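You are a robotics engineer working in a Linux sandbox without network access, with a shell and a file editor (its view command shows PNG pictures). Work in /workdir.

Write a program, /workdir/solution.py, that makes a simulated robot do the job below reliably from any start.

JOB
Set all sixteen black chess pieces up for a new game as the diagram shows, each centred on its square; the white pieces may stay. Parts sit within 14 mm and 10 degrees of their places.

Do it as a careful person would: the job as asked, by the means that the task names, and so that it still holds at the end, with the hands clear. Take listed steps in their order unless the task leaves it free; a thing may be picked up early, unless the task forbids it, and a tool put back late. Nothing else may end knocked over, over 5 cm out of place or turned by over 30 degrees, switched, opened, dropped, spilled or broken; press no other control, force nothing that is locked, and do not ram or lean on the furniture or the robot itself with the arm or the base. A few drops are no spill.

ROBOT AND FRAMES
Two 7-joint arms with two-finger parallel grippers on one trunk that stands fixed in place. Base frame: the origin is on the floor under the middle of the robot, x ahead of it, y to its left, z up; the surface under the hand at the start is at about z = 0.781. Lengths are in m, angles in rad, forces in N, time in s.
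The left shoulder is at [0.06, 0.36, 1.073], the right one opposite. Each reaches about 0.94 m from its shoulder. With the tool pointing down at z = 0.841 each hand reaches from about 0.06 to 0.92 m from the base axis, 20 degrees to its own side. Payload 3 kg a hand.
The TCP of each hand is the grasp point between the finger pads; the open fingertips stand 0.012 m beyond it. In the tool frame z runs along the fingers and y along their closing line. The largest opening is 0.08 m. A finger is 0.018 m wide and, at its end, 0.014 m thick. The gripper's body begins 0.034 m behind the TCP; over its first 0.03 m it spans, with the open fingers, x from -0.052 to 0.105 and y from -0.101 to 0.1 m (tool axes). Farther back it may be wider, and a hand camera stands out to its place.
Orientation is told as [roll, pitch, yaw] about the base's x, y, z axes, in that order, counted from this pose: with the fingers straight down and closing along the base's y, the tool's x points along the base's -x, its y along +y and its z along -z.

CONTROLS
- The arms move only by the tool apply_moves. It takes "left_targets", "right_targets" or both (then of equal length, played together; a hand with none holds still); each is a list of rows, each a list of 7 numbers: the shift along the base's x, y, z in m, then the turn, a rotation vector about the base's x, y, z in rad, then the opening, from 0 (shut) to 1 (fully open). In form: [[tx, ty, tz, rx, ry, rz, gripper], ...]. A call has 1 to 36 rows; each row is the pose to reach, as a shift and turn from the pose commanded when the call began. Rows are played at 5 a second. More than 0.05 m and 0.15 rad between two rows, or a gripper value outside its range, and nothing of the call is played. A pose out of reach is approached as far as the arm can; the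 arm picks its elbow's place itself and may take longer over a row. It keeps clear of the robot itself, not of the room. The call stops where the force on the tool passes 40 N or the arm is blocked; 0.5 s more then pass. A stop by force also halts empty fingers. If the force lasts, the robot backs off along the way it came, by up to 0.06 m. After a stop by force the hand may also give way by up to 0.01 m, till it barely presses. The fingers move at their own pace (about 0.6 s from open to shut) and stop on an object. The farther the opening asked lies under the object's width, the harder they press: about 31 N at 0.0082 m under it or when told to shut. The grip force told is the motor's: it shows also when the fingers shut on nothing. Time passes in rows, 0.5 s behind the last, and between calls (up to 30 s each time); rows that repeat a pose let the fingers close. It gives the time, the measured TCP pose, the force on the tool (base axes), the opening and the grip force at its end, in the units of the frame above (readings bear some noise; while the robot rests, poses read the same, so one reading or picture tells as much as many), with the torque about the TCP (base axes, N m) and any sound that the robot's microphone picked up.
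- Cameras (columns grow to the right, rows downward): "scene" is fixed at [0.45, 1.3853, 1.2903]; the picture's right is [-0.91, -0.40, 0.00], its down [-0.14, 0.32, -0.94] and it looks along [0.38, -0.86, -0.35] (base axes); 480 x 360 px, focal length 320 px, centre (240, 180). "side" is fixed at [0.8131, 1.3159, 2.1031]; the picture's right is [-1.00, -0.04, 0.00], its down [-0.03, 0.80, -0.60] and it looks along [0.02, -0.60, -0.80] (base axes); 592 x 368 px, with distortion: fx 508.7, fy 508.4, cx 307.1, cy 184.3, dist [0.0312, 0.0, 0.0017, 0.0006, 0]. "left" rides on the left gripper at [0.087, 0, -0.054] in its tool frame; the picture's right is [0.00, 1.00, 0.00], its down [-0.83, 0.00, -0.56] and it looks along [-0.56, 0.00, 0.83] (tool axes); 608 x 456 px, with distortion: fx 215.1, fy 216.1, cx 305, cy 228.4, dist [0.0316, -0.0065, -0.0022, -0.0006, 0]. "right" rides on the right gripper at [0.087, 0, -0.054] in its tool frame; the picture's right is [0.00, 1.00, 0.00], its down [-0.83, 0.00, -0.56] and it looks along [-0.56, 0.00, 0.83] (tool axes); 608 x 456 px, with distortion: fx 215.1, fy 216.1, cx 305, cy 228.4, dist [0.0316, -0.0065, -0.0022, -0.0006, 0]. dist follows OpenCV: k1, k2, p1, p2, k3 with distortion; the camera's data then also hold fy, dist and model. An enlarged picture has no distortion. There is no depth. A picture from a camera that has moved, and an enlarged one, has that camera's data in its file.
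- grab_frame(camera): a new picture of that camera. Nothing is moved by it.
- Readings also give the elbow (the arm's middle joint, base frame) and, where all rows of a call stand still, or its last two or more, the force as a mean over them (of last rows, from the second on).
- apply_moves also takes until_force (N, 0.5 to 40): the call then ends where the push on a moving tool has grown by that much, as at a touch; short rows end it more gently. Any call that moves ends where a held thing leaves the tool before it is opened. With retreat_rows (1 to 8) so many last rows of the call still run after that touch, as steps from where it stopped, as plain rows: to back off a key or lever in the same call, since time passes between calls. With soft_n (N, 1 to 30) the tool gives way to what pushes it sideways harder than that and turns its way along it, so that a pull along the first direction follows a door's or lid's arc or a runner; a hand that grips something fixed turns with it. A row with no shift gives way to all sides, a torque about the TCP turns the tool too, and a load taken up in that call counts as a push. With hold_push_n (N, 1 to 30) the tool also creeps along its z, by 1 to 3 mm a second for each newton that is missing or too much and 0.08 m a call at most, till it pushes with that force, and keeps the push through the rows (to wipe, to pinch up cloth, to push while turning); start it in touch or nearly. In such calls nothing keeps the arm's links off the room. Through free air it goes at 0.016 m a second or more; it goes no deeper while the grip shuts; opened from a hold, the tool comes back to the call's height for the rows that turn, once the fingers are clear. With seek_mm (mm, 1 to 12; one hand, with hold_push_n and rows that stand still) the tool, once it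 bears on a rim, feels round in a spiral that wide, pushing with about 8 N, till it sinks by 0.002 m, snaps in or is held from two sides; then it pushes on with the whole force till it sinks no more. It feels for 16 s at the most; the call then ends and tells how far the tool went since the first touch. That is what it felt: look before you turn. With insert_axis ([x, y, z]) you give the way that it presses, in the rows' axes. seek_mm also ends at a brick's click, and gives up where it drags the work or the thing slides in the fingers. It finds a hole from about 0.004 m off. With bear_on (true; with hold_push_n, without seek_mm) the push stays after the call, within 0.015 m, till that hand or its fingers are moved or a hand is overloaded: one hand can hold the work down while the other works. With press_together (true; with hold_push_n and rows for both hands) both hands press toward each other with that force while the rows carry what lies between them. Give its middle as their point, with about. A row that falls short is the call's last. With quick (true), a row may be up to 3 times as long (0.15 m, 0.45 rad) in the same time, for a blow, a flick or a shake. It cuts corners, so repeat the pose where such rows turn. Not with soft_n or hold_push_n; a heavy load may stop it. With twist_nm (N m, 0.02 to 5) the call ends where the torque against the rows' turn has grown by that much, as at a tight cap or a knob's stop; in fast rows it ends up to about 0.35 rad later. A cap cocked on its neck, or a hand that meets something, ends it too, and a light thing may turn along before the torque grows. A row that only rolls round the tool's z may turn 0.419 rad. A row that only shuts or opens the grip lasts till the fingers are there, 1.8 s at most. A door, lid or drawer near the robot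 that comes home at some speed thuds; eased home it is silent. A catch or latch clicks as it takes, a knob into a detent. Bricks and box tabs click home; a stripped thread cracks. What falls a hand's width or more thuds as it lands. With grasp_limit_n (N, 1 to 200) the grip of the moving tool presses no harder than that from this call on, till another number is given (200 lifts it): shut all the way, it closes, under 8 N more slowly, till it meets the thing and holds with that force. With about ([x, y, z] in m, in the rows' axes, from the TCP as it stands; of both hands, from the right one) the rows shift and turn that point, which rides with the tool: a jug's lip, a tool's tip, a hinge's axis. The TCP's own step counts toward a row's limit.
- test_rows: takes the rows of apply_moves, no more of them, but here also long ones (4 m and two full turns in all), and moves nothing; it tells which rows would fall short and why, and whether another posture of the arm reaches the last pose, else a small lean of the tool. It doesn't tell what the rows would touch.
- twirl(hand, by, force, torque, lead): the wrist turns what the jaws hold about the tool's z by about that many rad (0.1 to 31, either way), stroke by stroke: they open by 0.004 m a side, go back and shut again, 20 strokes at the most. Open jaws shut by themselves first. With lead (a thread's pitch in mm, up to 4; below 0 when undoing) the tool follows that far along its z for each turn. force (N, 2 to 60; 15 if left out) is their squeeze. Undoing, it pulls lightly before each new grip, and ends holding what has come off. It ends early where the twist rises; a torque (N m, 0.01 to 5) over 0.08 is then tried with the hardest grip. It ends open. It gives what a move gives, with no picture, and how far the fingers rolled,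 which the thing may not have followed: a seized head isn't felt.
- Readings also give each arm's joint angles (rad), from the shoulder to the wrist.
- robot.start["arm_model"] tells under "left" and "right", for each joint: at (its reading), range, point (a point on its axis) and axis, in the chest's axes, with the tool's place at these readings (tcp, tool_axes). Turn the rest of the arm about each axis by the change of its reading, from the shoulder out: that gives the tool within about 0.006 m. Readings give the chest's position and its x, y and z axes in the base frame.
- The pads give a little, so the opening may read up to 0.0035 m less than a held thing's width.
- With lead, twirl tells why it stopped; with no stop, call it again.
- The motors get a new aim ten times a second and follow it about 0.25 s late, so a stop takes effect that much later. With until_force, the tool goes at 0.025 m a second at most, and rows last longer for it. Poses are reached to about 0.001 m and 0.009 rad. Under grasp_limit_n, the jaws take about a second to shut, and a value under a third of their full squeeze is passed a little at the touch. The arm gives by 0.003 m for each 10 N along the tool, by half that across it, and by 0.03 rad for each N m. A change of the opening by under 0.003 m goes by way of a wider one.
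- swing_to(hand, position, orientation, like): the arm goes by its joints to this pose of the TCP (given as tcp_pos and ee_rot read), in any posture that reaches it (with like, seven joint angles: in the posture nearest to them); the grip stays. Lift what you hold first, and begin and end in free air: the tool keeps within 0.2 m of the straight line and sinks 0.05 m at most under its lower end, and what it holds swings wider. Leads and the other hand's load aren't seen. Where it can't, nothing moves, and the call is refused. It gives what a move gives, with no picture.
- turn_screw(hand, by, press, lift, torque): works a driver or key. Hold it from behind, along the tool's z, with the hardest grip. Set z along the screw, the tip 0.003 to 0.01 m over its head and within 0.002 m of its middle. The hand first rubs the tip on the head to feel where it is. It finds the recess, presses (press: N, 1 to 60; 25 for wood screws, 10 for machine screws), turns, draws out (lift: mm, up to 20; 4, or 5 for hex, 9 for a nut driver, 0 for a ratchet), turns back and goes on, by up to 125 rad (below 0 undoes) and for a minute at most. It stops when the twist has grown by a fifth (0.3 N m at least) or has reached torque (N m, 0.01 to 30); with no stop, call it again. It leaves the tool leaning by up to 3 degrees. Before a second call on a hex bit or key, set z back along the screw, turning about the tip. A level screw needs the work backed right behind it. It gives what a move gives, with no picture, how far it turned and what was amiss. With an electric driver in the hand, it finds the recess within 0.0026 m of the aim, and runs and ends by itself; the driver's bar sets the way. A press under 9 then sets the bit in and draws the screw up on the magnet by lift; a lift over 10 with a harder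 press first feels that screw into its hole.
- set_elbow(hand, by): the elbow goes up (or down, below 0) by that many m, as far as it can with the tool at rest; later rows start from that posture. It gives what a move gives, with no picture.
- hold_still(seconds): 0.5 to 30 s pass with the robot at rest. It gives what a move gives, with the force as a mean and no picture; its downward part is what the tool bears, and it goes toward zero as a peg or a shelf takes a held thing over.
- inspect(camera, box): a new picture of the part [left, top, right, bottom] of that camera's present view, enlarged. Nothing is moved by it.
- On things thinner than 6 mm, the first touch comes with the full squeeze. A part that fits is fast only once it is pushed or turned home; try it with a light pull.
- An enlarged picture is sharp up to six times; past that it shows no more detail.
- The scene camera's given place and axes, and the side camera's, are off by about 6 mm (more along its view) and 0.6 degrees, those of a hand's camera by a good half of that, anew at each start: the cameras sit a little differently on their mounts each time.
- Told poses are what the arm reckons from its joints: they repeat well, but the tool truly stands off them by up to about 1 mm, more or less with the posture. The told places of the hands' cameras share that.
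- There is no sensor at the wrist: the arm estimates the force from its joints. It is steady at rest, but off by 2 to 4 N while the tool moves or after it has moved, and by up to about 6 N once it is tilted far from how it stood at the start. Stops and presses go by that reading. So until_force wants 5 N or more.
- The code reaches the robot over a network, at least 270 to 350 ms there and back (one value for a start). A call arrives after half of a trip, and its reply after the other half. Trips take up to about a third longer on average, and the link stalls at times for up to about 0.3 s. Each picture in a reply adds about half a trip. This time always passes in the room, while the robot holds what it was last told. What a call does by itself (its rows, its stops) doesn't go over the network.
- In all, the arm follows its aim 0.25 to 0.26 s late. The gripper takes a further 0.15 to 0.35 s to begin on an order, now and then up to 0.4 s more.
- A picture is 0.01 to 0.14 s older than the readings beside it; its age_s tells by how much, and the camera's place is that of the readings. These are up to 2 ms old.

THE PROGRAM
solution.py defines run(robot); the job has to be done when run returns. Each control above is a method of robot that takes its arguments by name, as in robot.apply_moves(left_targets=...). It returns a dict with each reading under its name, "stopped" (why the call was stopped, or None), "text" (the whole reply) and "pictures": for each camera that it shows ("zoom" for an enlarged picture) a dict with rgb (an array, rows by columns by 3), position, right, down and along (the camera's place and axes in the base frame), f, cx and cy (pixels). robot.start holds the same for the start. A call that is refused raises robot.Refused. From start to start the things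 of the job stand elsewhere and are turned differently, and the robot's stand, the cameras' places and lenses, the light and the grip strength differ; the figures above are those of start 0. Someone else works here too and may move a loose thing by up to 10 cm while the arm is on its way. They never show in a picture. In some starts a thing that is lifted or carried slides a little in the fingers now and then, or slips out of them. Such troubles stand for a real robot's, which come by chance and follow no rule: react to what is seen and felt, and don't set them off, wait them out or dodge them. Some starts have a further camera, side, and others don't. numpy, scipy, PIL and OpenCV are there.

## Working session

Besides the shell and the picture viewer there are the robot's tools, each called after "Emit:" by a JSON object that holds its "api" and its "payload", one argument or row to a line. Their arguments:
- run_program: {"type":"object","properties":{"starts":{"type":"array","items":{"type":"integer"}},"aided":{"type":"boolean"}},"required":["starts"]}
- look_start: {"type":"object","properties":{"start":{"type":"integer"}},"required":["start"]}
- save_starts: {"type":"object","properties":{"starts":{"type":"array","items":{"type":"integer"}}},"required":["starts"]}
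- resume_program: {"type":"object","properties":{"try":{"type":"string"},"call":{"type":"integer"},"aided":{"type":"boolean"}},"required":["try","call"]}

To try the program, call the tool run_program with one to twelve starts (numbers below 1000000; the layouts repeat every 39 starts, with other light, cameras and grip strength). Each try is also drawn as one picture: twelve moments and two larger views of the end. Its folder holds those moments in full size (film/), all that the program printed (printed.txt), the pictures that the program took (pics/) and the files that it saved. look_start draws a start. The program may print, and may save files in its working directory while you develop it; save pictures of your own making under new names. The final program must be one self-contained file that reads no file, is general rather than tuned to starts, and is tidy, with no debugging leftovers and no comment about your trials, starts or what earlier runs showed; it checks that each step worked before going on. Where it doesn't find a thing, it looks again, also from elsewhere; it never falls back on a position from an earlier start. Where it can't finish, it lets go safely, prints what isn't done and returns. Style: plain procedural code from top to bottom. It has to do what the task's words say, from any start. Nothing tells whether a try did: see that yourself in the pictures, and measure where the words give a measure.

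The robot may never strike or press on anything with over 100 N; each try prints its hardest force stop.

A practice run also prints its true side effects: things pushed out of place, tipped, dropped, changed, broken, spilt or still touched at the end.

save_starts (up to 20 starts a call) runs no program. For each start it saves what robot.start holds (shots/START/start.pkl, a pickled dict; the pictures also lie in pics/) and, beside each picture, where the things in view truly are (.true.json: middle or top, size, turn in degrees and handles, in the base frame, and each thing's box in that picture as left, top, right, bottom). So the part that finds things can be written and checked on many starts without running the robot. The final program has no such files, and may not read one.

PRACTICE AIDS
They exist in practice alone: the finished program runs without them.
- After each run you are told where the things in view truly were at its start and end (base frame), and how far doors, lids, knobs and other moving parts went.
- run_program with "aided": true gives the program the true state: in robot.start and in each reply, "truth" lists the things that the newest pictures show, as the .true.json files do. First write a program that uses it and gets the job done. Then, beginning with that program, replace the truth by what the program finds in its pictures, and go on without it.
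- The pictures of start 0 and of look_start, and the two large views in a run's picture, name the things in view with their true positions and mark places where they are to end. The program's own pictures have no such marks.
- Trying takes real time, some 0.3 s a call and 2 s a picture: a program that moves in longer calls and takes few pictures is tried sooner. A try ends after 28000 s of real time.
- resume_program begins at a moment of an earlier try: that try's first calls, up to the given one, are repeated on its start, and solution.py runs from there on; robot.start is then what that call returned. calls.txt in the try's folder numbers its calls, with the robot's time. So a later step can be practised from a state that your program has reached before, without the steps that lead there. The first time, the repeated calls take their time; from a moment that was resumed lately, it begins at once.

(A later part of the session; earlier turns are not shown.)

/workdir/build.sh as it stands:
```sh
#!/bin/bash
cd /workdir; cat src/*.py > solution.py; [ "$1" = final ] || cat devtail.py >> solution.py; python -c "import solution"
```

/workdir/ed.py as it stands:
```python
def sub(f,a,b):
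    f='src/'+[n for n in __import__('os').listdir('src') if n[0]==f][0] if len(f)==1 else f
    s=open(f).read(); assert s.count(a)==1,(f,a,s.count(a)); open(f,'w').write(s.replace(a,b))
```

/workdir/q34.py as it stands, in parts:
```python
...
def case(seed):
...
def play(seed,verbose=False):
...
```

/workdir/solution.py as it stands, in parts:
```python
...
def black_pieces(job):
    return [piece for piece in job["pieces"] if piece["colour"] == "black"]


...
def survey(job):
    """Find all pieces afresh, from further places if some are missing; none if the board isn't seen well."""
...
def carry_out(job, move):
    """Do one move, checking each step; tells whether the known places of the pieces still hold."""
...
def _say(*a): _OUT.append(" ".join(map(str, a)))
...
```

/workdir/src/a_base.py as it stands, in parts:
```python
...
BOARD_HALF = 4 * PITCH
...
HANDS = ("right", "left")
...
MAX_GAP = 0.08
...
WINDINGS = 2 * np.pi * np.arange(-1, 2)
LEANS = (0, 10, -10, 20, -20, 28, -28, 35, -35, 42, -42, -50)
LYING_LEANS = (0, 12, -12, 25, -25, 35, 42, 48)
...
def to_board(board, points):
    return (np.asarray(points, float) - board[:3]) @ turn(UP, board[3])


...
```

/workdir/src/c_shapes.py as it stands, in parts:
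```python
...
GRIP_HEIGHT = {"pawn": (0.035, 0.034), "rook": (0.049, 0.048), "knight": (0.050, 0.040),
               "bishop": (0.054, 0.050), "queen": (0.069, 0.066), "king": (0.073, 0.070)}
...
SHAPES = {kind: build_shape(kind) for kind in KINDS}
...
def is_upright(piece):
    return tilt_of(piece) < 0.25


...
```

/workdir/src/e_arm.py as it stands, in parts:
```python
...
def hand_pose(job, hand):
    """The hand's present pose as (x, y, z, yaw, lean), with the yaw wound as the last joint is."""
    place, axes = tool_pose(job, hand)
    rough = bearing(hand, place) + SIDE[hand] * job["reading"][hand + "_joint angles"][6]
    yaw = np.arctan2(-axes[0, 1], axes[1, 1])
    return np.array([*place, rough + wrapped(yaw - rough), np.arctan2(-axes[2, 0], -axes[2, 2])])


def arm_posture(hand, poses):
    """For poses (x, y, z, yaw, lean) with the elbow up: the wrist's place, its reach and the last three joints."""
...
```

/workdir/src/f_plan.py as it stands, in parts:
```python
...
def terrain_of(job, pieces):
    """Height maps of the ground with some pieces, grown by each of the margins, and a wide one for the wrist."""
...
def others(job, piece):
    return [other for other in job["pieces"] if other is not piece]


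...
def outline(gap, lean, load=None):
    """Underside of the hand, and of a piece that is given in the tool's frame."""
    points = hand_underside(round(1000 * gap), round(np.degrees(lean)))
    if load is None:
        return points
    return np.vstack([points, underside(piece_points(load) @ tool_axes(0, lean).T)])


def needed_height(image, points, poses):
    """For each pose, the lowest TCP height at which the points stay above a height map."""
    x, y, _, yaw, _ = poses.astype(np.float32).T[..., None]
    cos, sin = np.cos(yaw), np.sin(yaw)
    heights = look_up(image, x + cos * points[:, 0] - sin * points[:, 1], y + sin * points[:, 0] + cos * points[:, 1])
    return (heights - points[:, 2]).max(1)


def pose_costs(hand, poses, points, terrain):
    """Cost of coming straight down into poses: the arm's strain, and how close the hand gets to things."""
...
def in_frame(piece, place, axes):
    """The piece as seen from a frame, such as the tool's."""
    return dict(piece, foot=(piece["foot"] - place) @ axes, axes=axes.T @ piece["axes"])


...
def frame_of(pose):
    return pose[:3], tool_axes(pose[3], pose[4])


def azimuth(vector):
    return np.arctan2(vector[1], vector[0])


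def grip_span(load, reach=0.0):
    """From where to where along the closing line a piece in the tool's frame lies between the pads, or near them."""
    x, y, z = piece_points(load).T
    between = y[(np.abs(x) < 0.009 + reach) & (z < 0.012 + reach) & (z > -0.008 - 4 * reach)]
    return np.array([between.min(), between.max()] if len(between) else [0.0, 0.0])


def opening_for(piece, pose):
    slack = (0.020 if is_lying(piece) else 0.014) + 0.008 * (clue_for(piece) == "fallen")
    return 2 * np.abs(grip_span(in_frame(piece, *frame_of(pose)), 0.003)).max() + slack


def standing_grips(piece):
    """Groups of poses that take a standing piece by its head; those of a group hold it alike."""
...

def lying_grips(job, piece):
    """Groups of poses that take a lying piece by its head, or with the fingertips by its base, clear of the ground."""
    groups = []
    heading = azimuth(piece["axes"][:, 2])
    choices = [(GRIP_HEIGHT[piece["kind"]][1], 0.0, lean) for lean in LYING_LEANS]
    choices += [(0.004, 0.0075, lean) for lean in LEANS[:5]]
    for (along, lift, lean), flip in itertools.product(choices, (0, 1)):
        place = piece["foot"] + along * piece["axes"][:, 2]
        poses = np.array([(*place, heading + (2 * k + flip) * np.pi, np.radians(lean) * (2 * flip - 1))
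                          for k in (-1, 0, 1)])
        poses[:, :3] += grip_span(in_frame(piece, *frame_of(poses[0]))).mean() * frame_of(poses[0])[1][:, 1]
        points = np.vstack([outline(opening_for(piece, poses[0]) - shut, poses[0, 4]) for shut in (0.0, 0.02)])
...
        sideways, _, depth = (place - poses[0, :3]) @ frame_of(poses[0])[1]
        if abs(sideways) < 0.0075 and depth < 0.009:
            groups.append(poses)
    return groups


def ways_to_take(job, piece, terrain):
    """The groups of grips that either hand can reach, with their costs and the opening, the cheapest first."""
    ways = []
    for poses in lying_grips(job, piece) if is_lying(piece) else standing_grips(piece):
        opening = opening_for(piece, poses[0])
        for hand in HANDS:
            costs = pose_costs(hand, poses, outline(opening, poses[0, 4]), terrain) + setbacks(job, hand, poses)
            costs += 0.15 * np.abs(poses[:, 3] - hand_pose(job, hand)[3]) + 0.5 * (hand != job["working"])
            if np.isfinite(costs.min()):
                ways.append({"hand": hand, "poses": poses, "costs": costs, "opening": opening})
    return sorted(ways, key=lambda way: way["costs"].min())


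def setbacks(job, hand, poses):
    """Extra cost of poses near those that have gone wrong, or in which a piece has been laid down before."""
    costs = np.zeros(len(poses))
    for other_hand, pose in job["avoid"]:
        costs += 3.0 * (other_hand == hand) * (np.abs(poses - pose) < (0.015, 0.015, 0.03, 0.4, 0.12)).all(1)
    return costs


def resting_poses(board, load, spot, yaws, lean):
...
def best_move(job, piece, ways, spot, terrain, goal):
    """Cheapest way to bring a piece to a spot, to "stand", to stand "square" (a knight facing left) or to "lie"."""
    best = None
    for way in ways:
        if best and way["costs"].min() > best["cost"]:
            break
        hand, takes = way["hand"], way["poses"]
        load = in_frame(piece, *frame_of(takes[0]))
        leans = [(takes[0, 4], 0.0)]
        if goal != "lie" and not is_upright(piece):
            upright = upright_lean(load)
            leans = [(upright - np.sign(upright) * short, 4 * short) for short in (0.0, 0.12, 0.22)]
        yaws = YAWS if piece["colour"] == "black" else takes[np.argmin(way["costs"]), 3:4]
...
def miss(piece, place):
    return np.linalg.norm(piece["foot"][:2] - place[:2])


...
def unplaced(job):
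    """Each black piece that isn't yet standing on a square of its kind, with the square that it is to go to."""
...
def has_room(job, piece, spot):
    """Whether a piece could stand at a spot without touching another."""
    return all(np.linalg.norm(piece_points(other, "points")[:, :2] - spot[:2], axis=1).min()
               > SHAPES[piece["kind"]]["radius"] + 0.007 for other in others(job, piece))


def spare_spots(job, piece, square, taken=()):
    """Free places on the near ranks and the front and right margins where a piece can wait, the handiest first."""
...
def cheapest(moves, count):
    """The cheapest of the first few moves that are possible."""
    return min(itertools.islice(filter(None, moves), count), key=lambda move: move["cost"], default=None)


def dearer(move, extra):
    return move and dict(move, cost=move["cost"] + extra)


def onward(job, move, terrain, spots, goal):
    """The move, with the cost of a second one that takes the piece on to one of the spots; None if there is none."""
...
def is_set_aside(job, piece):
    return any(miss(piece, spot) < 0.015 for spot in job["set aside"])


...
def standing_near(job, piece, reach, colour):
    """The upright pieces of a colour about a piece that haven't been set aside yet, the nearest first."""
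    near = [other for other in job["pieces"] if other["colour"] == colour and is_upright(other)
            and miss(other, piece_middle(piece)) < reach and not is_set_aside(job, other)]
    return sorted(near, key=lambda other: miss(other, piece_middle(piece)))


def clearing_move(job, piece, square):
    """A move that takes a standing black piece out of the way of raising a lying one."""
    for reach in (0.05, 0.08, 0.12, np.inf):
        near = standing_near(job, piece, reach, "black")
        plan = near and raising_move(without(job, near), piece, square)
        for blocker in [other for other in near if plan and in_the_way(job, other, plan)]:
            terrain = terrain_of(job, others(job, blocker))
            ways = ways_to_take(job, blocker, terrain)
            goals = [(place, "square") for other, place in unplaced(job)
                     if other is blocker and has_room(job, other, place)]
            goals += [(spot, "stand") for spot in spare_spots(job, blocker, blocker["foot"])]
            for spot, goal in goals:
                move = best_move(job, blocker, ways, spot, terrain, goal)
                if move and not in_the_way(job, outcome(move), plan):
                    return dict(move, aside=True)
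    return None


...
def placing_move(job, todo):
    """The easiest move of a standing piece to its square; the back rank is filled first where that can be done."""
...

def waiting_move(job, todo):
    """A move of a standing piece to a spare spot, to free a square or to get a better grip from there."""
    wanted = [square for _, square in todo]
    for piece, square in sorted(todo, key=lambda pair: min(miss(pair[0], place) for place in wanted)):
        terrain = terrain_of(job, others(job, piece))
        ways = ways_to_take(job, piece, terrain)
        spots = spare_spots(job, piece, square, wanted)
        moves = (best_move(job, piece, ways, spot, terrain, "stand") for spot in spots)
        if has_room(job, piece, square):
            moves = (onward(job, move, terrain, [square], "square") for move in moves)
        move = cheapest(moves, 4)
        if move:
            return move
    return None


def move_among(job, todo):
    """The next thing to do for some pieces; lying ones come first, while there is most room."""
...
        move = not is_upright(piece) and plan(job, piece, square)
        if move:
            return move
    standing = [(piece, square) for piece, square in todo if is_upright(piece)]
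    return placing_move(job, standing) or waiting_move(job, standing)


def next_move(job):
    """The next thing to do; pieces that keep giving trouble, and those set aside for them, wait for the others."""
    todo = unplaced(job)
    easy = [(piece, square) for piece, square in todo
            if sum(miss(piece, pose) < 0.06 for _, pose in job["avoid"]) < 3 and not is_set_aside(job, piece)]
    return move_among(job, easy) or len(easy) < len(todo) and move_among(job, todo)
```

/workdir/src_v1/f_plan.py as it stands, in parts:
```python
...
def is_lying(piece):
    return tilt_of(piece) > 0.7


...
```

```bash
cd /workdir; python - <<'E'
from ed import sub
s=open('src/f_plan.py').read()
a=s.index('def waiting_move')
s=s[:a]+'''def waiting_move(job, todo):
    """A move of a standing piece to a spare spot, to free a square or to get a better grip from there."""
    wanted = [square for _, square in todo]
    for piece, square in todo:
        free = has_room(job, piece, square)
        if not (is_upright(piece) and (free or any(miss(piece, place) < 0.04 for place in wanted))):
            continue
        terrain = terrain_of(job, others(job, piece))
        ways = ways_to_take(job, piece, terrain)
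        moves = (best_move(job, piece, ways, spot, terrain, "stand") for spot in spare_spots(job, piece, square, wanted))
        move = cheapest((onward(job, move, terrain, [square], "square") for move in moves) if free else moves, 4)
        if move:
            return move
    return None


def move_among(job, todo):
    """The next thing to do for some pieces; lying ones come first, while there is most room."""
    for plan, (piece, square) in itertools.product((raising_move, clearing_move, white_step), todo):
        move = not is_upright(piece) and plan(job, piece, square)
        if move:
            return move
    return placing_move(job, [(piece, square) for piece, square in todo if is_upright(piece)])


def next_move(job):
    """The next thing to do; pieces that keep giving trouble, and those set aside for them, wait for the others."""
    todo = unplaced(job)
    easy = [(piece, square) for piece, square in todo
            if sum(miss(piece, pose) < 0.06 for _, pose in job["avoid"]) < 3 and not is_set_aside(job, piece)]
    return move_among(job, easy) or len(easy) < len(todo) and move_among(job, todo) or waiting_move(job, todo)
'''
open('src/f_plan.py','w').write(s)
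sub('f','''            goals = [(place, "square") for other, place in unplaced(job)
                     if other is blocker and has_room(job, other, place)]
            goals += [(spot, "stand") for spot in spare_spots(job, blocker, blocker["foot"])]
''','''            todo = unplaced(job)
            goals = [(place, "square") for other, place in todo if other is blocker and has_room(job, other, place)]
            wanted = [place for _, place in todo]
            goals += [(spot, "stand") for spot in spare_spots(job, blocker, blocker["foot"], wanted)]
''')
E
cat > q35.py <<'E'
from q34 import *
for s in map(int,sys.argv[1:]):
    job,p=case(s); b=job['board']; W0=ways_to_take(job,p,terrain_of(job,[])); wh=[o for o in job['pieces'] if o['colour']=='white']
    W1=ways_to_take(job,p,terrain_of(job,wh))
    bl=[(o['kind'],(to_board(b,o['foot'])*1000).round()[:2].tolist(),n) for o in wh for n in [len(ways_to_take(job,p,terrain_of(job,[o])))] if n<len(W0)]
    print(s,p['kind'],(to_board(b,p['foot'])*1000).round(),f"az {np.degrees(azimuth(p['axes'][:,2])):.0f} y0 {b[1]:.2f} grips",len(lying_grips(job,p)),'bare',[(w['hand'][0],round(w['costs'].min())) for w in W0][:3],len(W0),'whites',len(W1),bl)
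E
python q35.py 1 18 38 41 44 46 50 53 55 57 60 61 72 78 85 86 93 99
```

```text
1 rook [ 25. -96.  15.] az -28 y0 0.09 grips 16 bare [('l', 3), ('l', 5)] 2 whites 0 [('pawn', [-75.0, -23.0], 1), ('pawn', [-27.0, -82.0], 1)]
18 pawn [-270.  255.    4.] az 23 y0 0.04 grips 0 bare [] 0 whites 0 []
38 knight [-45. 247.   5.] az -166 y0 -0.05 grips 0 bare [] 0 whites 0 []
41 pawn [-10. 211.  14.] az -54 y0 0.05 grips 22 bare [('l', 1), ('l', 1), ('l', 1)] 8 whites 8 []
44 pawn [  62. -205.   14.] az 129 y0 -0.05 grips 17 bare [('r', 1), ('r', 1), ('r', 1)] 13 whites 0 [('knight', [84.0, -151.0], 0), ('pawn', [137.0, -133.0], 11), ('pawn', [-27.0, -82.0], 11)]
46 pawn [-52. 253.   4.] az -149 y0 -0.08 grips 0 bare [] 0 whites 0 []
50 pawn [  39. -163.   14.] az 53 y0 0.07 grips 16 bare [('r', 1), ('r', 3)] 2 whites 1 [('knight', [84.0, -151.0], 1), ('pawn', [-27.0, -82.0], 1)]
53 pawn [  27. -238.    4.] az 60 y0 0.04 grips 8 bare [] 0 whites 0 []
55 queen [-22. 259.   7.] az -156 y0 0.07 grips 0 bare [] 0 whites 0 []
57 pawn [35. 12. 14.] az 52 y0 -0.01 grips 16 bare [] 0 whites 0 []
60 pawn [ 38. 197.  14.] az 18 y0 -0.09 grips 14 bare [('l', 2), ('l', 2), ('l', 3)] 6 whites 6 []
61 rook [ 66. 269.   5.] az -111 y0 0.05 grips 0 bare [] 0 whites 0 []
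72 knight [-248.  139.    5.] az -68 y0 -0.10 grips 0 bare [] 0 whites 0 []
78 knight [   5. -160.   15.] az 77 y0 0.08 grips 23 bare [('r', 1), ('r', 2), ('r', 2)] 3 whites 1 [('knight', [84.0, -151.0], 1)]
85 pawn [-112.  194.   14.] az 105 y0 -0.01 grips 9 bare [('l', 1), ('l', 1), ('l', 1)] 5 whites 5 []
86 bishop [  30. -195.   15.] az -35 y0 -0.06 grips 14 bare [('r', 0), ('r', 0), ('r', 1)] 9 whites 0 [('knight', [84.0, -151.0], 0)]
93 king [ 52. -53.  18.] az 95 y0 0.01 grips 23 bare [] 0 whites 0 []
99 bishop [  29. -124.   15.] az -69 y0 0.01 grips 18 bare [] 0 whites 0 []
```

```bash
cd /workdir; python - <<'E'
from ed import sub
s=open('src/f_plan.py').read()
a=s.index('def lying_grips'); z=s.index('def setbacks')
s=s[:a]+'''def lying_grips(job, piece):
    """Groups of poses that take a lying piece by its head, its base or its two ends, clear of the ground."""
    head, middle = GRIP_HEIGHT[piece["kind"]][1], SHAPES[piece["kind"]]["height"] / 2
    styles = [(head, 0.0, 0, LYING_LEANS), (0.004, 0.0075, 0, LEANS[:5]),
              (head, 0.0, 35, LEANS[:7]), (head, 0.0, -35, LEANS[:7]), (middle, -0.005, 90, LEANS[:7])]
    groups = []
    for along, lift, skew, leans in styles:
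        place = piece["foot"] + along * piece["axes"][:, 2]
        yaws = azimuth(piece["axes"][:, 2]) + np.radians(skew) + WINDINGS
        for lean, flip in itertools.product(np.radians(leans), (0, 1)):
            poses = np.array([(*place, yaw + flip * np.pi, lean * (2 * flip - 1)) for yaw in yaws])
            poses[:, :3] += grip_span(in_frame(piece, *frame_of(poses[0]))).mean() * frame_of(poses[0])[1][:, 1]
            opening = opening_for(piece, poses[0])
            points = np.vstack([outline(opening - shut, poses[0, 4]) for shut in (0.0, 0.02)])
            poses[:, 2] = max(place[2] + lift, needed_height(job["ground"], points, poses[:1])[0] + 0.0015)
            sideways, _, depth = (place - poses[0, :3]) @ frame_of(poses[0])[1]
            if abs(sideways) < 0.0075 and depth < 0.009 and opening < MAX_GAP + 0.008:
                groups.append(poses)
    return groups


def skew_of(piece, pose):
    """How much a piece lies along the fingers' closing line, from 0 to 1."""
    return abs(piece["axes"][:, 2] @ frame_of(pose)[1][:, 1])


def ways_to_take(job, piece, terrain):
    """The groups of grips that either hand can reach, with their costs and the opening, the cheapest first."""
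    ways = []
    for poses in lying_grips(job, piece) if is_lying(piece) else standing_grips(piece):
        opening = min(opening_for(piece, poses[0]), MAX_GAP)
        skewed = skew_of(piece, poses[0]) > 0.4
        for hand in HANDS:
            costs = pose_costs(hand, poses, outline(opening, poses[0, 4]), terrain) + setbacks(job, hand, poses)
            costs += 0.15 * np.abs(poses[:, 3] - hand_pose(job, hand)[3]) + 0.5 * (hand != job["working"]) + 5 * skewed
            if np.isfinite(costs.min()):
                ways.append({"hand": hand, "poses": poses, "costs": costs, "opening": opening, "skewed": skewed})
    return sorted(ways, key=lambda way: way["costs"].min())


'''+s[z:]
open('src/f_plan.py','w').write(s)
sub('f','''def skew_of(piece, pose):
    """How much a piece lies along the fingers' closing line, from 0 to 1."""
    return abs(piece["axes"][:, 2] @ frame_of(pose)[1][:, 1])


''','')
sub('f','skewed = skew_of(piece, poses[0]) > 0.4','skewed = abs(piece["axes"][:, 2] @ frame_of(poses[0])[1][:, 1]) > 0.4')
sub('f','''    for way in ways:
        if best and''','''    for way in [way for way in ways if goal == "lie" or not way["skewed"]]:
        if best and''')
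E
cat > q36.py <<'E'
from q34 import *
for s in map(int,sys.argv[1:]): play(s)
E
(timeout 570 python q36.py 1 18 38 41 44 46 50 53 55 57 23 29 > o1.txt & timeout 570 python q36.py 60 61 72 78 85 86 93 99 39 66 96 > o2.txt; wait); cat o1.txt o2.txt
```

```text
1 y0 0.09 rook [ 25. -96.  15.] az -28 tilt 95  STUCK 1
18 y0 0.04 pawn [-270.  255.    4.] az 23 tilt 100 LSQ ok 4
38 y0 -0.05 knight [-45. 247.   5.] az -166 tilt 99 ccccqcqcqcqcqcqcqcqcqcqcq STUCK 165
41 y0 0.05 pawn [-10. 211.  14.] az -54 tilt 100 LSQ ok 4
44 y0 -0.05 pawn [  62. -205.   14.] az 129 tilt 100 LSQ ok 3
46 y0 -0.08 pawn [-52. 253.   4.] az -149 tilt 100  STUCK 0
50 y0 0.07 pawn [  39. -163.   14.] az 53 tilt 100 ccqcqcqcqcqcqcqcqcqcqcqcq STUCK 88
53 y0 0.04 pawn [  27. -238.    4.] az 60 tilt 82 ccccccccLSQqqqqqqqq ok 36
55 y0 0.07 queen [-22. 259.   7.] az -156 tilt 97  STUCK 0
57 y0 -0.01 pawn [35. 12. 14.] az 52 tilt 100  STUCK 0
23 y0 0.03 king [-229.   70.    8.] az 127 tilt 97 LS ok 3
29 y0 0.00 queen [ 8. 64. 17.] az 174 tilt 97 LSQ ok 4
60 y0 -0.09 pawn [ 38. 197.  14.] az 18 tilt 100 ccqcccccccqLSQqqqqqqq ok 57
61 y0 0.05 rook [ 66. 269.   5.] az -111 tilt 95  STUCK 1
72 y0 -0.10 knight [-248.  139.    5.] az -68 tilt 99  STUCK 1
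78 y0 0.08 knight [   5. -160.   15.] az 77 tilt 99 ccLSQqq ok 16
85 y0 -0.01 pawn [-112.  194.   14.] az 105 tilt 109 cccccccqccqqqcqcqcqcqcqcq STUCK 291
86 y0 -0.06 bishop [  30. -195.   15.] az -35 tilt 98 cLSQq ok 10
93 y0 0.01 king [ 52. -53.  18.] az 95 tilt 97  STUCK 1
99 y0 0.01 bishop [  29. -124.   15.] az -69 tilt 98 cccccLSQqqqqq ok 21
39 y0 0.01 pawn [-211. -159.   14.] az 158 tilt 112 cccLSQqqq ok 18
66 y0 0.04 pawn [-264.  -30.    4.] az -14 tilt 100 cLSQq ok 6
96 y0 0.05 queen [-121.   -0.   17.] az 67 tilt 97 cLSQq ok 4
```

```bash
cd /workdir; cat > q37.py <<'E'
from q34 import *
for s in map(int,sys.argv[1:]):
    job,p=case(s); b=job['board']; wh=[o for o in job['pieces'] if o['colour']=='white']; T0=terrain_of(job,[]); T1=terrain_of(job,wh); T2=terrain_of(job,others(job,p))
    print(s,p['kind'],(to_board(b,p['foot'])*1000).round(),f"az {np.degrees(azimuth(p['axes'][:,2])):.0f} y0 {b[1]:.2f} grips",len(lying_grips(job,p)))
    for T in (T0,T1,T2):
        W=ways_to_take(job,p,T); print('  ',len(W),[(w['hand'][0],*np.degrees(w['poses'][np.argmin(w['costs']),3:]).round().astype(int).tolist(),round(w['costs'].min())) for w in W][:7])
    G=lying_grips(job,p)
    if G: print('   least stretch',min(arm_posture(h,g)[1].min() for g in G for h in HANDS).round(3))
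    for T in (T1,):
        W=ways_to_take(job,p,T); print('   lie', [((to_board(b,x)*1000).round()[:2].tolist(),round(m['cost'])) for x in spare_spots(job,p,p['foot']) for m in [best_move(job,p,W,x,T,'lie')] if m][:8])
E
python q37.py 57 93 1 38 46 50 85 55 72
```

```text
57 pawn [35. 12. 14.] az 52 y0 -0.01 grips 52
   1 [('l', -38, 28, 9)]
   0 []
   0 []
   least stretch 0.696
   lie []
93 king [ 52. -53.  18.] az 95 y0 0.01 grips 45
   1 [('l', -50, 28, 8)]
   0 []
   0 []
   least stretch 0.697
   lie []
1 rook [ 25. -96.  15.] az -28 y0 0.09 grips 39
   2 [('l', -28, 20, 3), ('l', -208, -20, 5)]
   0 []
   0 []
   least stretch 0.705
   lie []
38 knight [-45. 247.   5.] az -166 y0 -0.05 grips 9
   6 [('l', -76, 0, 6), ('l', -76, -10, 6), ('l', -76, -20, 6), ('l', -76, -28, 6), ('l', 104, -28, 7), ('l', 104, -20, 8)]
   6 [('l', -76, 0, 6), ('l', -76, -10, 6), ('l', -76, -20, 6), ('l', -76, -28, 6), ('l', 104, -28, 7), ('l', 104, -20, 8)]
   3 [('l', 104, -28, 7), ('l', 104, -20, 8), ('l', -76, 0, 9)]
   least stretch 0.582
   lie [([-27.0, 135.0], 7), ([-81.0, 135.0], 7), ([-27.0, 81.0], 8), ([-81.0, 81.0], 7), ([-81.0, 27.0], 7), ([-189.0, -135.0], 9)]
46 pawn [-52. 253.   4.] az -149 y0 -0.08 grips 0
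   0 []
   0 []
   0 []
   lie []
50 pawn [  39. -163.   14.] az 53 y0 0.07 grips 45
   6 [('r', 53, 20, 1), ('r', 53, 25, 3), ('r', 18, 20, 8), ('r', 18, 28, 8), ('r', 198, -20, 9), ('r', 198, -28, 10)]
   1 [('r', 53, 20, 5)]
   1 [('r', 53, 20, 5)]
   least stretch 0.687
   lie [([-81.0, -135.0], 6), ([-135.0, -81.0], 7)]
85 pawn [-112.  194.   14.] az 105 y0 -0.01 grips 23
   15 [('l', -75, 0, 1), ('l', -75, -10, 1), ('l', -75, 10, 1), ('l', -75, -20, 1), ('l', 105, -20, 3), ('l', 15, 0, 6), ('l', 15, -10, 6)]
   15 [('l', -75, 0, 1), ('l', -75, -10, 1), ('l', -75, 10, 1), ('l', -75, -20, 1), ('l', 105, -20, 3), ('l', 15, 0, 6), ('l', 15, -10, 6)]
   8 [('l', 15, -10, 6), ('l', 15, -20, 6), ('l', -165, 10, 6), ('l', -165, 20, 6), ('l', -165, 0, 7), ('l', 15, -28, 8), ('l', -165, 28, 9)]
   least stretch 0.559
   lie [([-81.0, 135.0], 1), ([-27.0, 135.0], 4), ([-81.0, 81.0], 2), ([-27.0, 81.0], 9), ([-255.0, 135.0], 2), ([-81.0, 27.0], 4), ([-255.0, 81.0], 2), ([-27.0, 27.0], 11)]
55 queen [-22. 259.   7.] az -156 y0 0.07 grips 0
   0 []
   0 []
   0 []
   lie []
72 knight [-248.  139.    5.] az -68 y0 -0.10 grips 0
   0 []
   0 []
   0 []
   lie []
```

```bash
cd /workdir; python - <<'E'
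from ed import sub
sub('f','''    """Groups of poses that take a lying piece by its head, its base or its two ends, clear of the ground."""
''','''    """Groups of poses that take a lying piece by its head, base or ends, and whether each is only a makeshift."""
''')
sub('f','''    styles = [(head, 0.0, 0, LYING_LEANS), (0.004, 0.0075, 0, LEANS[:5]),
              (head, 0.0, 35, LEANS[:7]), (head, 0.0, -35, LEANS[:7]), (middle, -0.005, 90, LEANS[:7])]
''','''    styles = [(head, 0.0, 0, LYING_LEANS), (0.004, 0.0075, 0, LEANS[:7]),
              (head, 0.0, 35, LEANS[:9]), (head, 0.0, -35, LEANS[:9]), (middle, -0.005, 90, LEANS[:9])]
''')
sub('f','''depth < 0.009 and opening < MAX_GAP + 0.008:
                groups.append(poses)''','''depth < 0.012 and opening < MAX_GAP + 0.008:
                groups.append((poses, skew != 0 or depth > 0.009))''')
sub('f','''    return [np.array([(*place, yaw, lean) for yaw in yaws]) for yaws in groups for lean in np.radians(LEANS)]
''','''    return [(np.array([(*place, yaw, lean) for yaw in yaws]), False) for yaws in groups for lean in np.radians(LEANS)]
''')
sub('f','''    for poses in lying_grips(job, piece) if''','''    for poses, makeshift in lying_grips(job, piece) if''')
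sub('f','''        skewed = abs(piece["axes"][:, 2] @ frame_of(poses[0])[1][:, 1]) > 0.4
''','')
sub('f',''' + 0.5 * (hand != job["working"]) + 5 * skewed
            if np.isfinite(costs.min()):
                ways.append({"hand": hand, "poses": poses, "costs": costs, "opening": opening, "skewed": skewed})''',''' + 0.5 * (hand != job["working"])
            if np.isfinite(costs.min()):
                ways.append({"hand": hand, "poses": poses, "costs": costs + 5 * makeshift, "opening": opening,
                             "makeshift": makeshift})''')
sub('f','not way["skewed"]','not way["makeshift"]')
sub('f','''    laying = (best_move(job, piece, ways, spot, terrain, "lie") for spot in spots)
    indirect = cheapest((onward(job, move, terrain, spots, "stand") for move in laying), 8)
    return cheapest([direct, dearer(indirect, 3.0)], 2)
''','''    laying = [best_move(job, piece, ways, spot, terrain, "lie") for spot in spots]
    indirect = cheapest((onward(job, move, terrain, spots, "stand") for move in laying), 8)
    margin = [spot for spot in spots if on_right_margin(job, spot)]
    relays = (onward(job, move, terrain, margin, "lie") for move in laying)
    return cheapest([direct, dearer(indirect, 3.0)], 2) or cheapest(relays, 3)
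''')
sub('f','''if to_board(job["board"], spot)[1] < -BOARD_HALF else''','''if on_right_margin(job, spot) else''')
sub('f','''def best_move(''','''def on_right_margin(job, spot):
    """Whether a spot is on the plate's right margin, where the hand has most room to stand a piece up."""
    return to_board(job["board"], spot)[1] < -BOARD_HALF


def best_move(''')
sub('f','standing_near(job, piece, 0.07, "white")','standing_near(job, piece, 0.13, "white")')
sub('a','WHITE_STEP = 0.035','WHITE_STEP = 0.04')
E
sed -i 's/for g in G for h/for g,_ in G for h/' q37.py
(timeout 570 python q36.py 1 38 46 50 53 55 57 > o1.txt & timeout 570 python q36.py 60 61 72 85 93 99 > o2.txt; wait); cat o1.txt o2.txt
```

```text
1 y0 0.09 rook [ 25. -96.  15.] az -28 tilt 95 WLLSQ ok 16
38 y0 -0.05 knight [-45. 247.   5.] az -166 tilt 99 LLSQ ok 8
46 y0 -0.08 pawn [-52. 253.   4.] az -149 tilt 100 LSQ ok 9
50 y0 0.07 pawn [  39. -163.   14.] az 53 tilt 100 LLSQ ok 4
53 y0 0.04 pawn [  27. -238.    4.] az 60 tilt 82 cccccLLSqqqqq ok 34
55 y0 0.07 queen [-22. 259.   7.] az -156 tilt 97 LSQ ok 4
57 y0 -0.01 pawn [35. 12. 14.] az 52 tilt 100 ccccccccLLSQqqqqqqqq ok 30
60 y0 -0.09 pawn [ 38. 197.  14.] az 18 tilt 100 LLS ok 9
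61 y0 0.05 rook [ 66. 269.   5.] az -111 tilt 95 LLS ok 9
72 y0 -0.10 knight [-248.  139.    5.] az -68 tilt 99 cccLSQqqq ok 22
85 y0 -0.01 pawn [-112.  194.   14.] az 105 tilt 109 LLSQ ok 10
93 y0 0.01 king [ 52. -53.  18.] az 95 tilt 97  STUCK 4
99 y0 0.01 bishop [  29. -124.   15.] az -69 tilt 98 LLSQ ok 7
```

```bash
cd /workdir; (timeout 570 python q34.py 100 160 > o1.txt & timeout 570 python q34.py 160 220 > o2.txt; wait); cat o1.txt o2.txt | wc -l; cat o1.txt o2.txt | awk '{print $(NF-2),$(NF-1)}' | sort | uniq -c | sort -rn | head -40; grep -h STUCK o1.txt o2.txt
```

```text
120
     70 LSQ ok
     23 SQ ok
      8 LS ok
      5 LLSQ ok
      3 cLSQq ok
      2 LSSQ ok
      1 ccccLLSQqqqq ok
      1 ccLSqq ok
      1 ccLSQqq ok
      1 ccLLSqq ok
      1 ccLLSQqq ok
      1 cLSq ok
      1 cLLSQq ok
      1 S ok
      1 LLS ok
```

```bash
cd /workdir; cat > exp_grips.py <<'E'

def _style(piece, pose):
    load = in_frame(piece, *frame_of(pose)); k = abs(load["axes"][1, 2])
    along = -load["foot"] @ load["axes"][:, 2]
    return "ends" if k > .85 else "skew" if k > .4 else "base" if along < .015 else "head"
def set_up_pieces(job):
    survey(job); n = 0; rng = np.random.default_rng(int(job["board"][1] * 1e6) % 1000)
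    for style in ("ends", "skew", "base", "skew", "ends", "base") * 2:
        lying = [p for p in black_pieces(job) if is_lying(p)]
        if not lying: break
        n += 1; p = lying[(n + n // 6) % len(lying)]; ter = terrain_of(job, others(job, p))
        W = [w for w in ways_to_take(job, p, ter) if _style(p, w["poses"][0]) == style]
        W = sorted([dict(w, costs=w["costs"] + rng.uniform(0, 4)) for w in W], key=lambda w: w["costs"].min())
        m = cheapest((best_move(job, p, W, s, ter, "lie") for s in spare_spots(job, p, p["foot"])), 4)
        _say("STYLE", style, m is not None)
        if m:
            r = carry_out(job, m); job["avoid"] = []
            if not r: survey(job)
E
./build.sh; cat exp_grips.py >> solution.py; grep -l "bknight[^|]*tilt [19][0-9]" runs/01[456]*/dev.txt | head; grep -l "bking[^|]*tilt [19][0-9]" runs/01[456]*/dev.txt | head -5;  grep -l "bbishop[^|]*tilt [19][0-9]" runs/01[456]*/dev.txt | head -5; python -c "import solution"
```

```text
runs/014_start27/dev.txt
runs/016_start52/dev.txt
runs/016_start62/dev.txt
runs/016_start64/dev.txt
runs/014_start20/dev.txt
runs/014_start27/dev.txt
runs/014_start4/dev.txt
runs/016_start43/dev.txt
runs/016_start59/dev.txt
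runs/014_start27/dev.txt
```

Emit:
{"api": "run_program", "payload": {
  "starts": [62,64,43,57],
  "aided": true
}}

```text
start 62: the program ran to its end; ended at 391 s after 151 calls; force stops 0; side effects: none; picture: runs/017_start62/film.png
truly, at the start (base frame, m): black rook middle [0.784, -0.026, 0.818], turned -77.0 degrees; black knight middle [0.791, 0.175, 0.792], turned -168.0 degrees; black bishop middle [0.84, -0.067, 0.824], turned 81.0 degrees; black queen middle [0.829, -0.123, 0.829], turned -80.0 degrees; black king middle [0.592, 0.035, 0.834], turned 52.0 degrees; black bishop middle [0.654, -0.194, 0.824], turned -87.0 degrees; black knight middle [0.709, -0.233, 0.82], turned -37.0 degrees; black rook middle [0.606, -0.106, 0.818], turned -101.0 degrees; black pawn middle [0.691, 0.078, 0.813], turned 151.0 degrees; black pawn middle [0.747, 0.049, 0.813], turned -143.0 degrees; black pawn middle [0.703, -0.018, 0.813], turned -65.0 degrees; black pawn middle [0.702, -0.067, 0.813], turned -96.0 degrees; black pawn middle [0.783, -0.113, 0.813], turned -90.0 degrees; black pawn middle [0.773, -0.289, 0.813], turned -97.0 degrees; black pawn middle [0.792, -0.239, 0.813], turned -70.0 degrees; black pawn middle [0.7, -0.364, 0.791], turned 168.0 degrees
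truly, at the end (base frame, m): black rook middle [0.784, -0.026, 0.818], turned -77.0 degrees; black knight middle [0.614, -0.357, 0.792], turned 10.0 degrees; black bishop middle [0.84, -0.067, 0.824], turned 81.0 degrees; black queen middle [0.829, -0.123, 0.829], turned -80.0 degrees; black king middle [0.592, 0.035, 0.834], turned 52.0 degrees; black bishop middle [0.654, -0.194, 0.824], turned -87.0 degrees; black knight middle [0.709, -0.233, 0.82], turned -37.0 degrees; black rook middle [0.606, -0.106, 0.818], turned -101.0 degrees; black pawn middle [0.691, 0.078, 0.813], turned 151.0 degrees; black pawn middle [0.747, 0.049, 0.813], turned -143.0 degrees; black pawn middle [0.703, -0.018, 0.813], turned -65.0 degrees; black pawn middle [0.702, -0.067, 0.813], turned -96.0 degrees; black pawn middle [0.783, -0.113, 0.813], turned -90.0 degrees; black pawn middle [0.773, -0.289, 0.813], turned -97.0 degrees; black pawn middle [0.792, -0.239, 0.813], turned -70.0 degrees; black pawn middle [0.625, -0.236, 0.801], turned 99.0 degrees
Not done: a black queen is not set on its place; a black bishop is not set on its place; a black rook is not set on its place; a black knight is not set on its place; a black bishop is not set on its place; a black rook is not set on its place; a black king is not set on its place; a black pawn is not set on its place; a black pawn is not set on its place; a black pawn is not set on its place; a black knight is not set on its place; a black pawn is not set on its place; a black pawn is not set on its place; a black pawn is not set on its place; a black pawn is not set on its place; a black pawn is not set on its place.
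surveys 3 moves 9 failed 2 sounds 0 stops 1 elbow 1.1341 swings 0

start 64: the program ran to its end; ended at 334 s after 126 calls; force stops 0; side effects: none; picture: runs/017_start64/film.png
truly, at the start (base frame, m): black rook middle [0.796, 0.106, 0.818], turned 118.0 degrees; black knight middle [0.794, 0.209, 0.82], turned -149.0 degrees; black bishop middle [0.804, 0.037, 0.824], turned 125.0 degrees; black queen middle [0.842, -0.047, 0.829], turned -61.0 degrees; black king middle [0.505, 0.105, 0.786], turned -129.0 degrees; black bishop middle [0.645, -0.084, 0.824], turned -131.0 degrees; black knight middle [0.728, -0.143, 0.82], turned 111.0 degrees; black rook middle [0.536, -0.022, 0.793], turned -114.0 degrees; black pawn middle [0.736, 0.2, 0.813], turned -87.0 degrees; black pawn middle [0.707, 0.128, 0.813], turned -88.0 degrees; black pawn middle [0.7, 0.077, 0.813], turned -91.0 degrees; black pawn middle [0.721, 0.037, 0.813], turned -88.0 degrees; black pawn middle [0.78, -0.032, 0.813], turned -82.0 degrees; black pawn middle [0.753, -0.26, 0.791], turned 166.0 degrees; black pawn middle [0.793, -0.138, 0.813], turned -114.0 degrees; black pawn middle [0.687, -0.206, 0.813], turned 176.0 degrees
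truly, at the end (base frame, m): black rook middle [0.796, 0.106, 0.818], turned 118.0 degrees; black knight middle [0.794, 0.209, 0.82], turned -149.0 degrees; black bishop middle [0.804, 0.037, 0.824], turned 125.0 degrees; black queen middle [0.842, -0.047, 0.829], turned -61.0 degrees; black king middle [0.66, 0.042, 0.803], turned -126.0 degrees; black bishop middle [0.645, -0.084, 0.824], turned -131.0 degrees; black knight middle [0.728, -0.143, 0.82], turned 111.0 degrees; black rook middle [0.614, -0.028, 0.803], turned -81.0 degrees; black pawn middle [0.736, 0.2, 0.813], turned -87.0 degrees; black pawn middle [0.707, 0.128, 0.813], turned -88.0 degrees; black pawn middle [0.7, 0.077, 0.813], turned -91.0 degrees; black pawn middle [0.721, 0.037, 0.813], turned -88.0 degrees; black pawn middle [0.78, -0.032, 0.813], turned -82.0 degrees; black pawn middle [0.719, -0.247, 0.791], turned 177.0 degrees; black pawn middle [0.793, -0.138, 0.813], turned -114.0 degrees; black pawn middle [0.687, -0.206, 0.813], turned 176.0 degrees
Not done: a black queen is not set on its place; a black king is not set on its place; a black pawn is not set on its place; a black rook is not set on its place; a black bishop is not set on its place; a black knight is not set on its place; a black bishop is not set on its place; a black rook is not set on its place; a black knight is not set on its place; a black pawn is not set on its place; a black pawn is not set on its place; a black pawn is not set on its place; a black pawn is not set on its place; a black pawn is not set on its place; a black pawn is not set on its place; a black pawn is not set on its place.
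surveys 2 moves 9 failed 1 sounds 0 stops 1 elbow 1.1839 swings 0

start 43: the program ran to its end; ended at 323 s after 120 calls; force stops 0; side effects: none; picture: runs/017_start43/film.png
truly, at the start (base frame, m): black rook middle [0.805, 0.213, 0.818], turned 144.0 degrees; black knight middle [0.8, 0.284, 0.82], turned 107.0 degrees; black bishop middle [0.813, 0.124, 0.824], turned -8.0 degrees; black queen middle [0.859, 0.042, 0.829], turned 40.0 degrees; black king middle [0.52, 0.208, 0.793], turned -98.0 degrees; black bishop middle [0.685, 0.029, 0.824], turned -175.0 degrees; black knight middle [0.701, -0.042, 0.82], turned -1.0 degrees; black rook middle [0.642, 0.1, 0.818], turned -74.0 degrees; black pawn middle [0.735, 0.357, 0.791], turned -179.0 degrees; black pawn middle [0.692, 0.25, 0.813], turned 56.0 degrees; black pawn middle [0.719, 0.175, 0.813], turned -89.0 degrees; black pawn middle [0.719, 0.127, 0.813], turned -91.0 degrees; black pawn middle [0.779, 0.07, 0.813], turned -62.0 degrees; black pawn middle [0.788, -0.11, 0.813], turned 81.0 degrees; black pawn middle [0.753, -0.043, 0.813], turned -107.0 degrees; black pawn middle [0.706, -0.101, 0.813], turned -84.0 degrees
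truly, at the end (base frame, m): black rook middle [0.805, 0.213, 0.818], turned 144.0 degrees; black knight middle [0.8, 0.284, 0.82], turned 107.0 degrees; black bishop middle [0.813, 0.124, 0.824], turned -8.0 degrees; black queen middle [0.859, 0.042, 0.829], turned 40.0 degrees; black king middle [0.535, 0.191, 0.794], turned 54.0 degrees; black bishop middle [0.685, 0.029, 0.824], turned -175.0 degrees; black knight middle [0.701, -0.042, 0.82], turned -1.0 degrees; black rook middle [0.642, 0.1, 0.818], turned -74.0 degrees; black pawn middle [0.551, -0.033, 0.791], turned -50.0 degrees; black pawn middle [0.692, 0.25, 0.813], turned 56.0 degrees; black pawn middle [0.719, 0.175, 0.813], turned -89.0 degrees; black pawn middle [0.719, 0.127, 0.813], turned -91.0 degrees; black pawn middle [0.779, 0.07, 0.813], turned -62.0 degrees; black pawn middle [0.788, -0.11, 0.813], turned 81.0 degrees; black pawn middle [0.753, -0.043, 0.813], turned -107.0 degrees; black pawn middle [0.706, -0.101, 0.813], turned -84.0 degrees
Not done: a black queen is not set on its place; a black rook is not set on its place; a black bishop is not set on its place; a black rook is not set on its place; a black knight is not set on its place; a black knight is not set on its place; a black bishop is not set on its place; a black king is not set on its place; a black pawn is not set on its place; a black pawn is not set on its place; a black pawn is not set on its place; a black pawn is not set on its place; a black pawn is not set on its place; a black pawn is not set on its place; a black pawn is not set on its place; a black pawn is not set on its place.
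surveys 2 moves 8 failed 1 sounds 0 stops 1 elbow 1.1399 swings 0

start 57: the program ran to its end; ended at 473 s after 192 calls; force stops 0; side effects: none; picture: runs/017_start57/film.png
truly, at the start (base frame, m): black rook middle [0.781, 0.015, 0.818], turned -81.0 degrees; black knight middle [0.77, 0.142, 0.82], turned -86.0 degrees; black bishop middle [0.828, -0.034, 0.824], turned 12.0 degrees; black queen middle [0.83, -0.094, 0.829], turned -82.0 degrees; black king middle [0.594, 0.059, 0.834], turned 127.0 degrees; black bishop middle [0.681, -0.132, 0.824], turned 18.0 degrees; black knight middle [0.717, -0.182, 0.82], turned -9.0 degrees; black rook middle [0.539, -0.073, 0.794], turned 68.0 degrees; black pawn middle [0.71, 0.144, 0.813], turned -96.0 degrees; black pawn middle [0.703, 0.09, 0.813], turned -87.0 degrees; black pawn middle [0.722, 0.03, 0.813], turned -82.0 degrees; black pawn middle [0.711, -0.025, 0.813], turned -87.0 degrees; black pawn middle [0.783, -0.071, 0.813], turned -94.0 degrees; black pawn middle [0.792, -0.252, 0.813], turned -102.0 degrees; black pawn middle [0.79, -0.184, 0.813], turned -80.0 degrees; black pawn middle [0.701, -0.251, 0.813], turned -84.0 degrees
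truly, at the end (base frame, m): black rook middle [0.781, 0.015, 0.818], turned -81.0 degrees; black knight middle [0.77, 0.142, 0.82], turned -86.0 degrees; black bishop middle [0.828, -0.034, 0.824], turned 12.0 degrees; black queen middle [0.83, -0.094, 0.829], turned -82.0 degrees; black king middle [0.594, 0.059, 0.834], turned 127.0 degrees; black bishop middle [0.681, -0.132, 0.824], turned 18.0 degrees; black knight middle [0.717, -0.182, 0.82], turned -9.0 degrees; black rook middle [0.547, -0.134, 0.794], turned 49.0 degrees; black pawn middle [0.71, 0.144, 0.813], turned -96.0 degrees; black pawn middle [0.703, 0.09, 0.813], turned -87.0 degrees; black pawn middle [0.722, 0.03, 0.813], turned -82.0 degrees; black pawn middle [0.711, -0.025, 0.813], turned -87.0 degrees; black pawn middle [0.783, -0.071, 0.813], turned -94.0 degrees; black pawn middle [0.792, -0.252, 0.813], turned -102.0 degrees; black pawn middle [0.79, -0.184, 0.813], turned -80.0 degrees; black pawn middle [0.701, -0.251, 0.813], turned -84.0 degrees
Not done: a black queen is not set on its place; a black bishop is not set on its place; a black rook is not set on its place; a black knight is not set on its place; a black king is not set on its place; a black knight is not set on its place; a black rook is not set on its place; a black bishop is not set on its place; a black pawn is not set on its place; a black pawn is not set on its place; a black pawn is not set on its place; a black pawn is not set on its place; a black pawn is not set on its place; a black pawn is not set on its place; a black pawn is not set on its place; a black pawn is not set on its place.
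surveys 4 moves 12 failed 3 sounds 0 stops 2 elbow 1.1409 swings 1
```

```bash
cd /workdir; cat > gr.py <<'E'
import sys,re
for d in sys.argv[1:]:
    print(d); out=''
    for l in open(d+'/dev.txt'):
        l=l.strip()
        if l.startswith('STYLE'): print(out); out=l[6:10]+(' none' if 'False' in l else '')
        elif ' MOVE ' in l: m=re.search(r'MOVE (\w+).* (left|right) ->.*lean (\S+)>',l); out+=f' {m[1]} {m[2][0]} lean {m[3]}'
        elif l.startswith('pick'): out+=' | '+' '.join(re.search(r'pick (\w+).*gap (\S+) exp (\S+)',l).groups())
        elif l.startswith('confirm'): m=re.search(r'(True|False) shift (\[.*?\]).*TRUE.* d (\[.*?\])',l); out+=f' | c{m[1][0]} {m[2]} d{m[3]}'.replace('  ',' ')
        elif 'STOP' in l: out+=' | STOP '+l.split('hand):')[1][:40]
        elif 'FAILED' in l: out+=' FAILED'
    print(out)
E
python gr.py runs/017_start*
```

```text
runs/017_start43

ends none
skew bking l lean -10 | cT [2. 0.7] d[1.4 1.1 0.1] | False 2.2 29.6 FAILED
base bpawn l lean 0 | cT [0.9 0.6] d[ 0.  0.7 -0.3] | True 23.2 25.0 | cT [-1.2 0.8] d[-1.2 0.7 -0.3]
skew bking r lean 0 | cT [-0.2 -0.2] d[-0.9 0.7 -0.7] | True 16.0 28.6 | cT [ 6.4 13.4] d[ 0.1 1.9 -0.7]
ends bpawn l lean -0 | cT [1.6 1.9] d[-0.2 2. -0.3] | True 42.8 45.7 | STOP  the force on the tool changed by as muc | cT [-0.7 -1.5] d[-0.4 1.2 -0.3]
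base none
ends none
skew bpawn l lean 10 | cT [ 1.9 -0.4] d[ 0.9 1.4 -0.3] | True 17.2 18.8 | cT [-0.5 0.2] d[ 0.4 1.5 -0.3]
base bking r lean -10 | cT [ 0.9 -0.8] d[ 0.2 -0.3 -0.7] | True 31.8 33.0 | cT [6.3 6. ] d[-0.6 -0.7 -0.7]
skew bpawn l lean -10 | cT [-1.1 -0.4] d[-0.7 1.1 -0.3] | True 17.2 18.8 | cT [ 3.5 -3.3] d[-0.1 0.8 -0.3]
ends none
base bking l lean -10 | cT [-0.7 1.5] d[-1.3 0.8 -0.7] | True 31.6 33.0 | cT [ 0. -0.6] d[ 0.3 0.5 -0.7]
runs/017_start57

ends brook l lean -0 | cT [0.7 1.4] d[-0.6 2.4 -0.7] | True 52.4 52.6 | cT [-1.6 0.8] d[-3.2 2.  0.3]
skew brook l lean -10 | cT [ 1.6 -3. ] d[-2.7 0.1 0.3] | True 19.3 25.4 | cT [4.6 0.1] d[-2.6 0.8 0.3]
base brook l lean -10 | cT [0.6 1.1] d[-0.7 0.3 0.3] | True 26.8 28.0 | cT [-3.1 0. ] d[-0.6 0.3 0.3]
skew brook l lean -20 | cT [-1.  0.5] d[-1.3 0.5 0.3] | True 19.6 27.3 | cT [ 8.6 -2.7] d[-0.3 1.6 0.3]
ends brook l lean -0 | cT [-2.7 3.5] d[-2.3 4.  0.3] | True 52.4 52.6 | cT [-0.  0.1] d[-3.  2.4 -0.7]
base brook l lean -0 | cT [ 2.8 -1.7] d[-0.5 1. -0.7] | True 26.8 28.0 | cT [-1.5 0.7] d[-0.9 0.6 -0.7]
ends brook l lean -0 | cT [-4.3 2.4] d[-3.8 1.7 -0.7] | True 52.6 52.6 | cF [0. 0.] d[-11.8 14.3  1. ] FAILED
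skew brook l lean 20 | cT [ 1.2 -1.7] d[-1.5 1.  0.3] | True 19.8 27.3 | cF [0. 0.] d[-11.8  8.3  0.3] FAILED
base brook r lean -0 | cT [ 1.7 -0.6] d[-0.7 1.7 0.3] | True 26.8 28.0 | cT [-0.5 -0.1] d[-0.5 0.4 0.3]
skew brook r lean 28 | cT [-0.4 -0.3] d[-0.9 0.1 0.3] | True 19.3 25.1 | STOP  the held thing left the tool; the comma FAILED
ends brook l lean -10 | cT [2.7 0.9] d[-0.3 0.4 0.3] | True 52.9 54.5 | cT [0. 0.8] d[0. 1.5 0.3]
base brook l lean 0 | cT [-1.5 -0.3] d[-1.5 1.2 0.3] | True 26.8 28.0 | STOP  the force on the tool changed by as muc | cT [ 0.8 -0.2] d[-0.6 0.5 -0.7]
runs/017_start62

ends none
skew bknight l lean -10 | cT [1.4 0.9] d[ 0.2 0.5 -0.5] | True 31.0 34.0 | cT [ 7.1 -1. ] d[-3.2 2.7 2.8]
base bpawn r lean -10 | cT [2.3 0.4] d[-0.5 1.7 -0.3] | True 23.3 25.0 | cT [0.3 1.1] d[-0.5 1.8 -0.3]
skew bknight l lean 10 | cT [0.6 0.1] d[-2.8 3.7 0.4] | True 30.7 41.0 | STOP  the force on the tool changed by as muc | cF [0. 0.] d[-18.8  1.3 -5. ] FAILED
ends none
base bpawn r lean -10 | cT [0.9 0.4] d[-0.3 1.8 -0.3] | True 23.3 25.0 | cT [-0.2 -0.9] d[-0.4 1.4 -0.3]
ends bknight r lean -35 | cT [-0.6 0.3] d[-1.5 4.4 -0.4] | True 59.8 46.9 | cT [-2.3 -2.1] d[-2.9 -0.1 -0.3]
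skew bpawn r lean 0 | cT [-1.  0.9] d[-2.2 2.1 -0.3] | True 17.3 18.8 | cT [ 0.1 -0.7] d[-1.7 1.5 -0.3]
base bknight r lean -20 | cT [1.1 1.8] d[-3.4 1.3 -0.4] | True 27.1 29.0 | cT [-0.9 0.6] d[-2.6 2.3 -0.5]
skew bpawn l lean -35 | cT [ 1.8 -0.8] d[ 0.1 0.7 -0.3] | False 13.4 31.5 FAILED
ends none
base bknight r lean 28 | cT [0.3 0.5] d[-2.7 1.3 -0.5] | True 27.1 29.0 | cT [-1.2 0.8] d[-3.3 1.2 -0.2]
runs/017_start64

ends brook r lean 0 | cT [-0.3 -0.9] d[-1.7 0.8 0.3] | True 52.4 52.6 | cT [-1.5 -0.4] d[-2.2 0.3 0.3]
skew bpawn r lean 28 | cT [ 0.9 -2.7] d[-3.3 -0.7 -0.3] | True 16.3 24.0 | STOP  the force on the tool changed by as muc | cT [1. 1.7] d[-3.6 -0.6 -0.3]
base bking r lean -0 | cT [ 0.2 -1.8] d[-0.8 2.1 -0.7] | True 31.5 33.0 | cT [ 0.6 -1.5] d[-1.2 0.8 0.3]
skew brook l lean 0 | cT [0.2 0.1] d[-1.7 0.6 0.3] | True 19.8 25.4 | cT [5.8 4.5] d[-2.7 1.8 0.3]
ends none
base brook l lean -0 | cT [ 1.9 -1.2] d[-0.8 0.6 0.3] | True 27.0 28.0 | cT [-1.8 1.4] d[-2.4 2.9 0.3]
ends none
skew bking r lean 0 | cT [ 0.9 -0.1] d[-0.5 0.4 0.3] | True 16.3 28.6 | cF [0. 0.] d[-6.3 -1.  0.7] FAILED
base brook l lean -20 | cT [-1.1 -0.8] d[-4.4 2.6 0.3] | True 27.0 28.0 | cT [-4.7 1.5] d[-4.7 1.8 0.3]
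skew bpawn r lean 20 | cT [-1.3 -1.8] d[-4.4 -0.4 -0.3] | True 17.1 20.3 | cT [-0.8 1.5] d[-3.8 -0.7 -0.3]
ends none
base bpawn r lean -10 | cT [3.1 3.1] d[-2.  2.2 -0.3]
```

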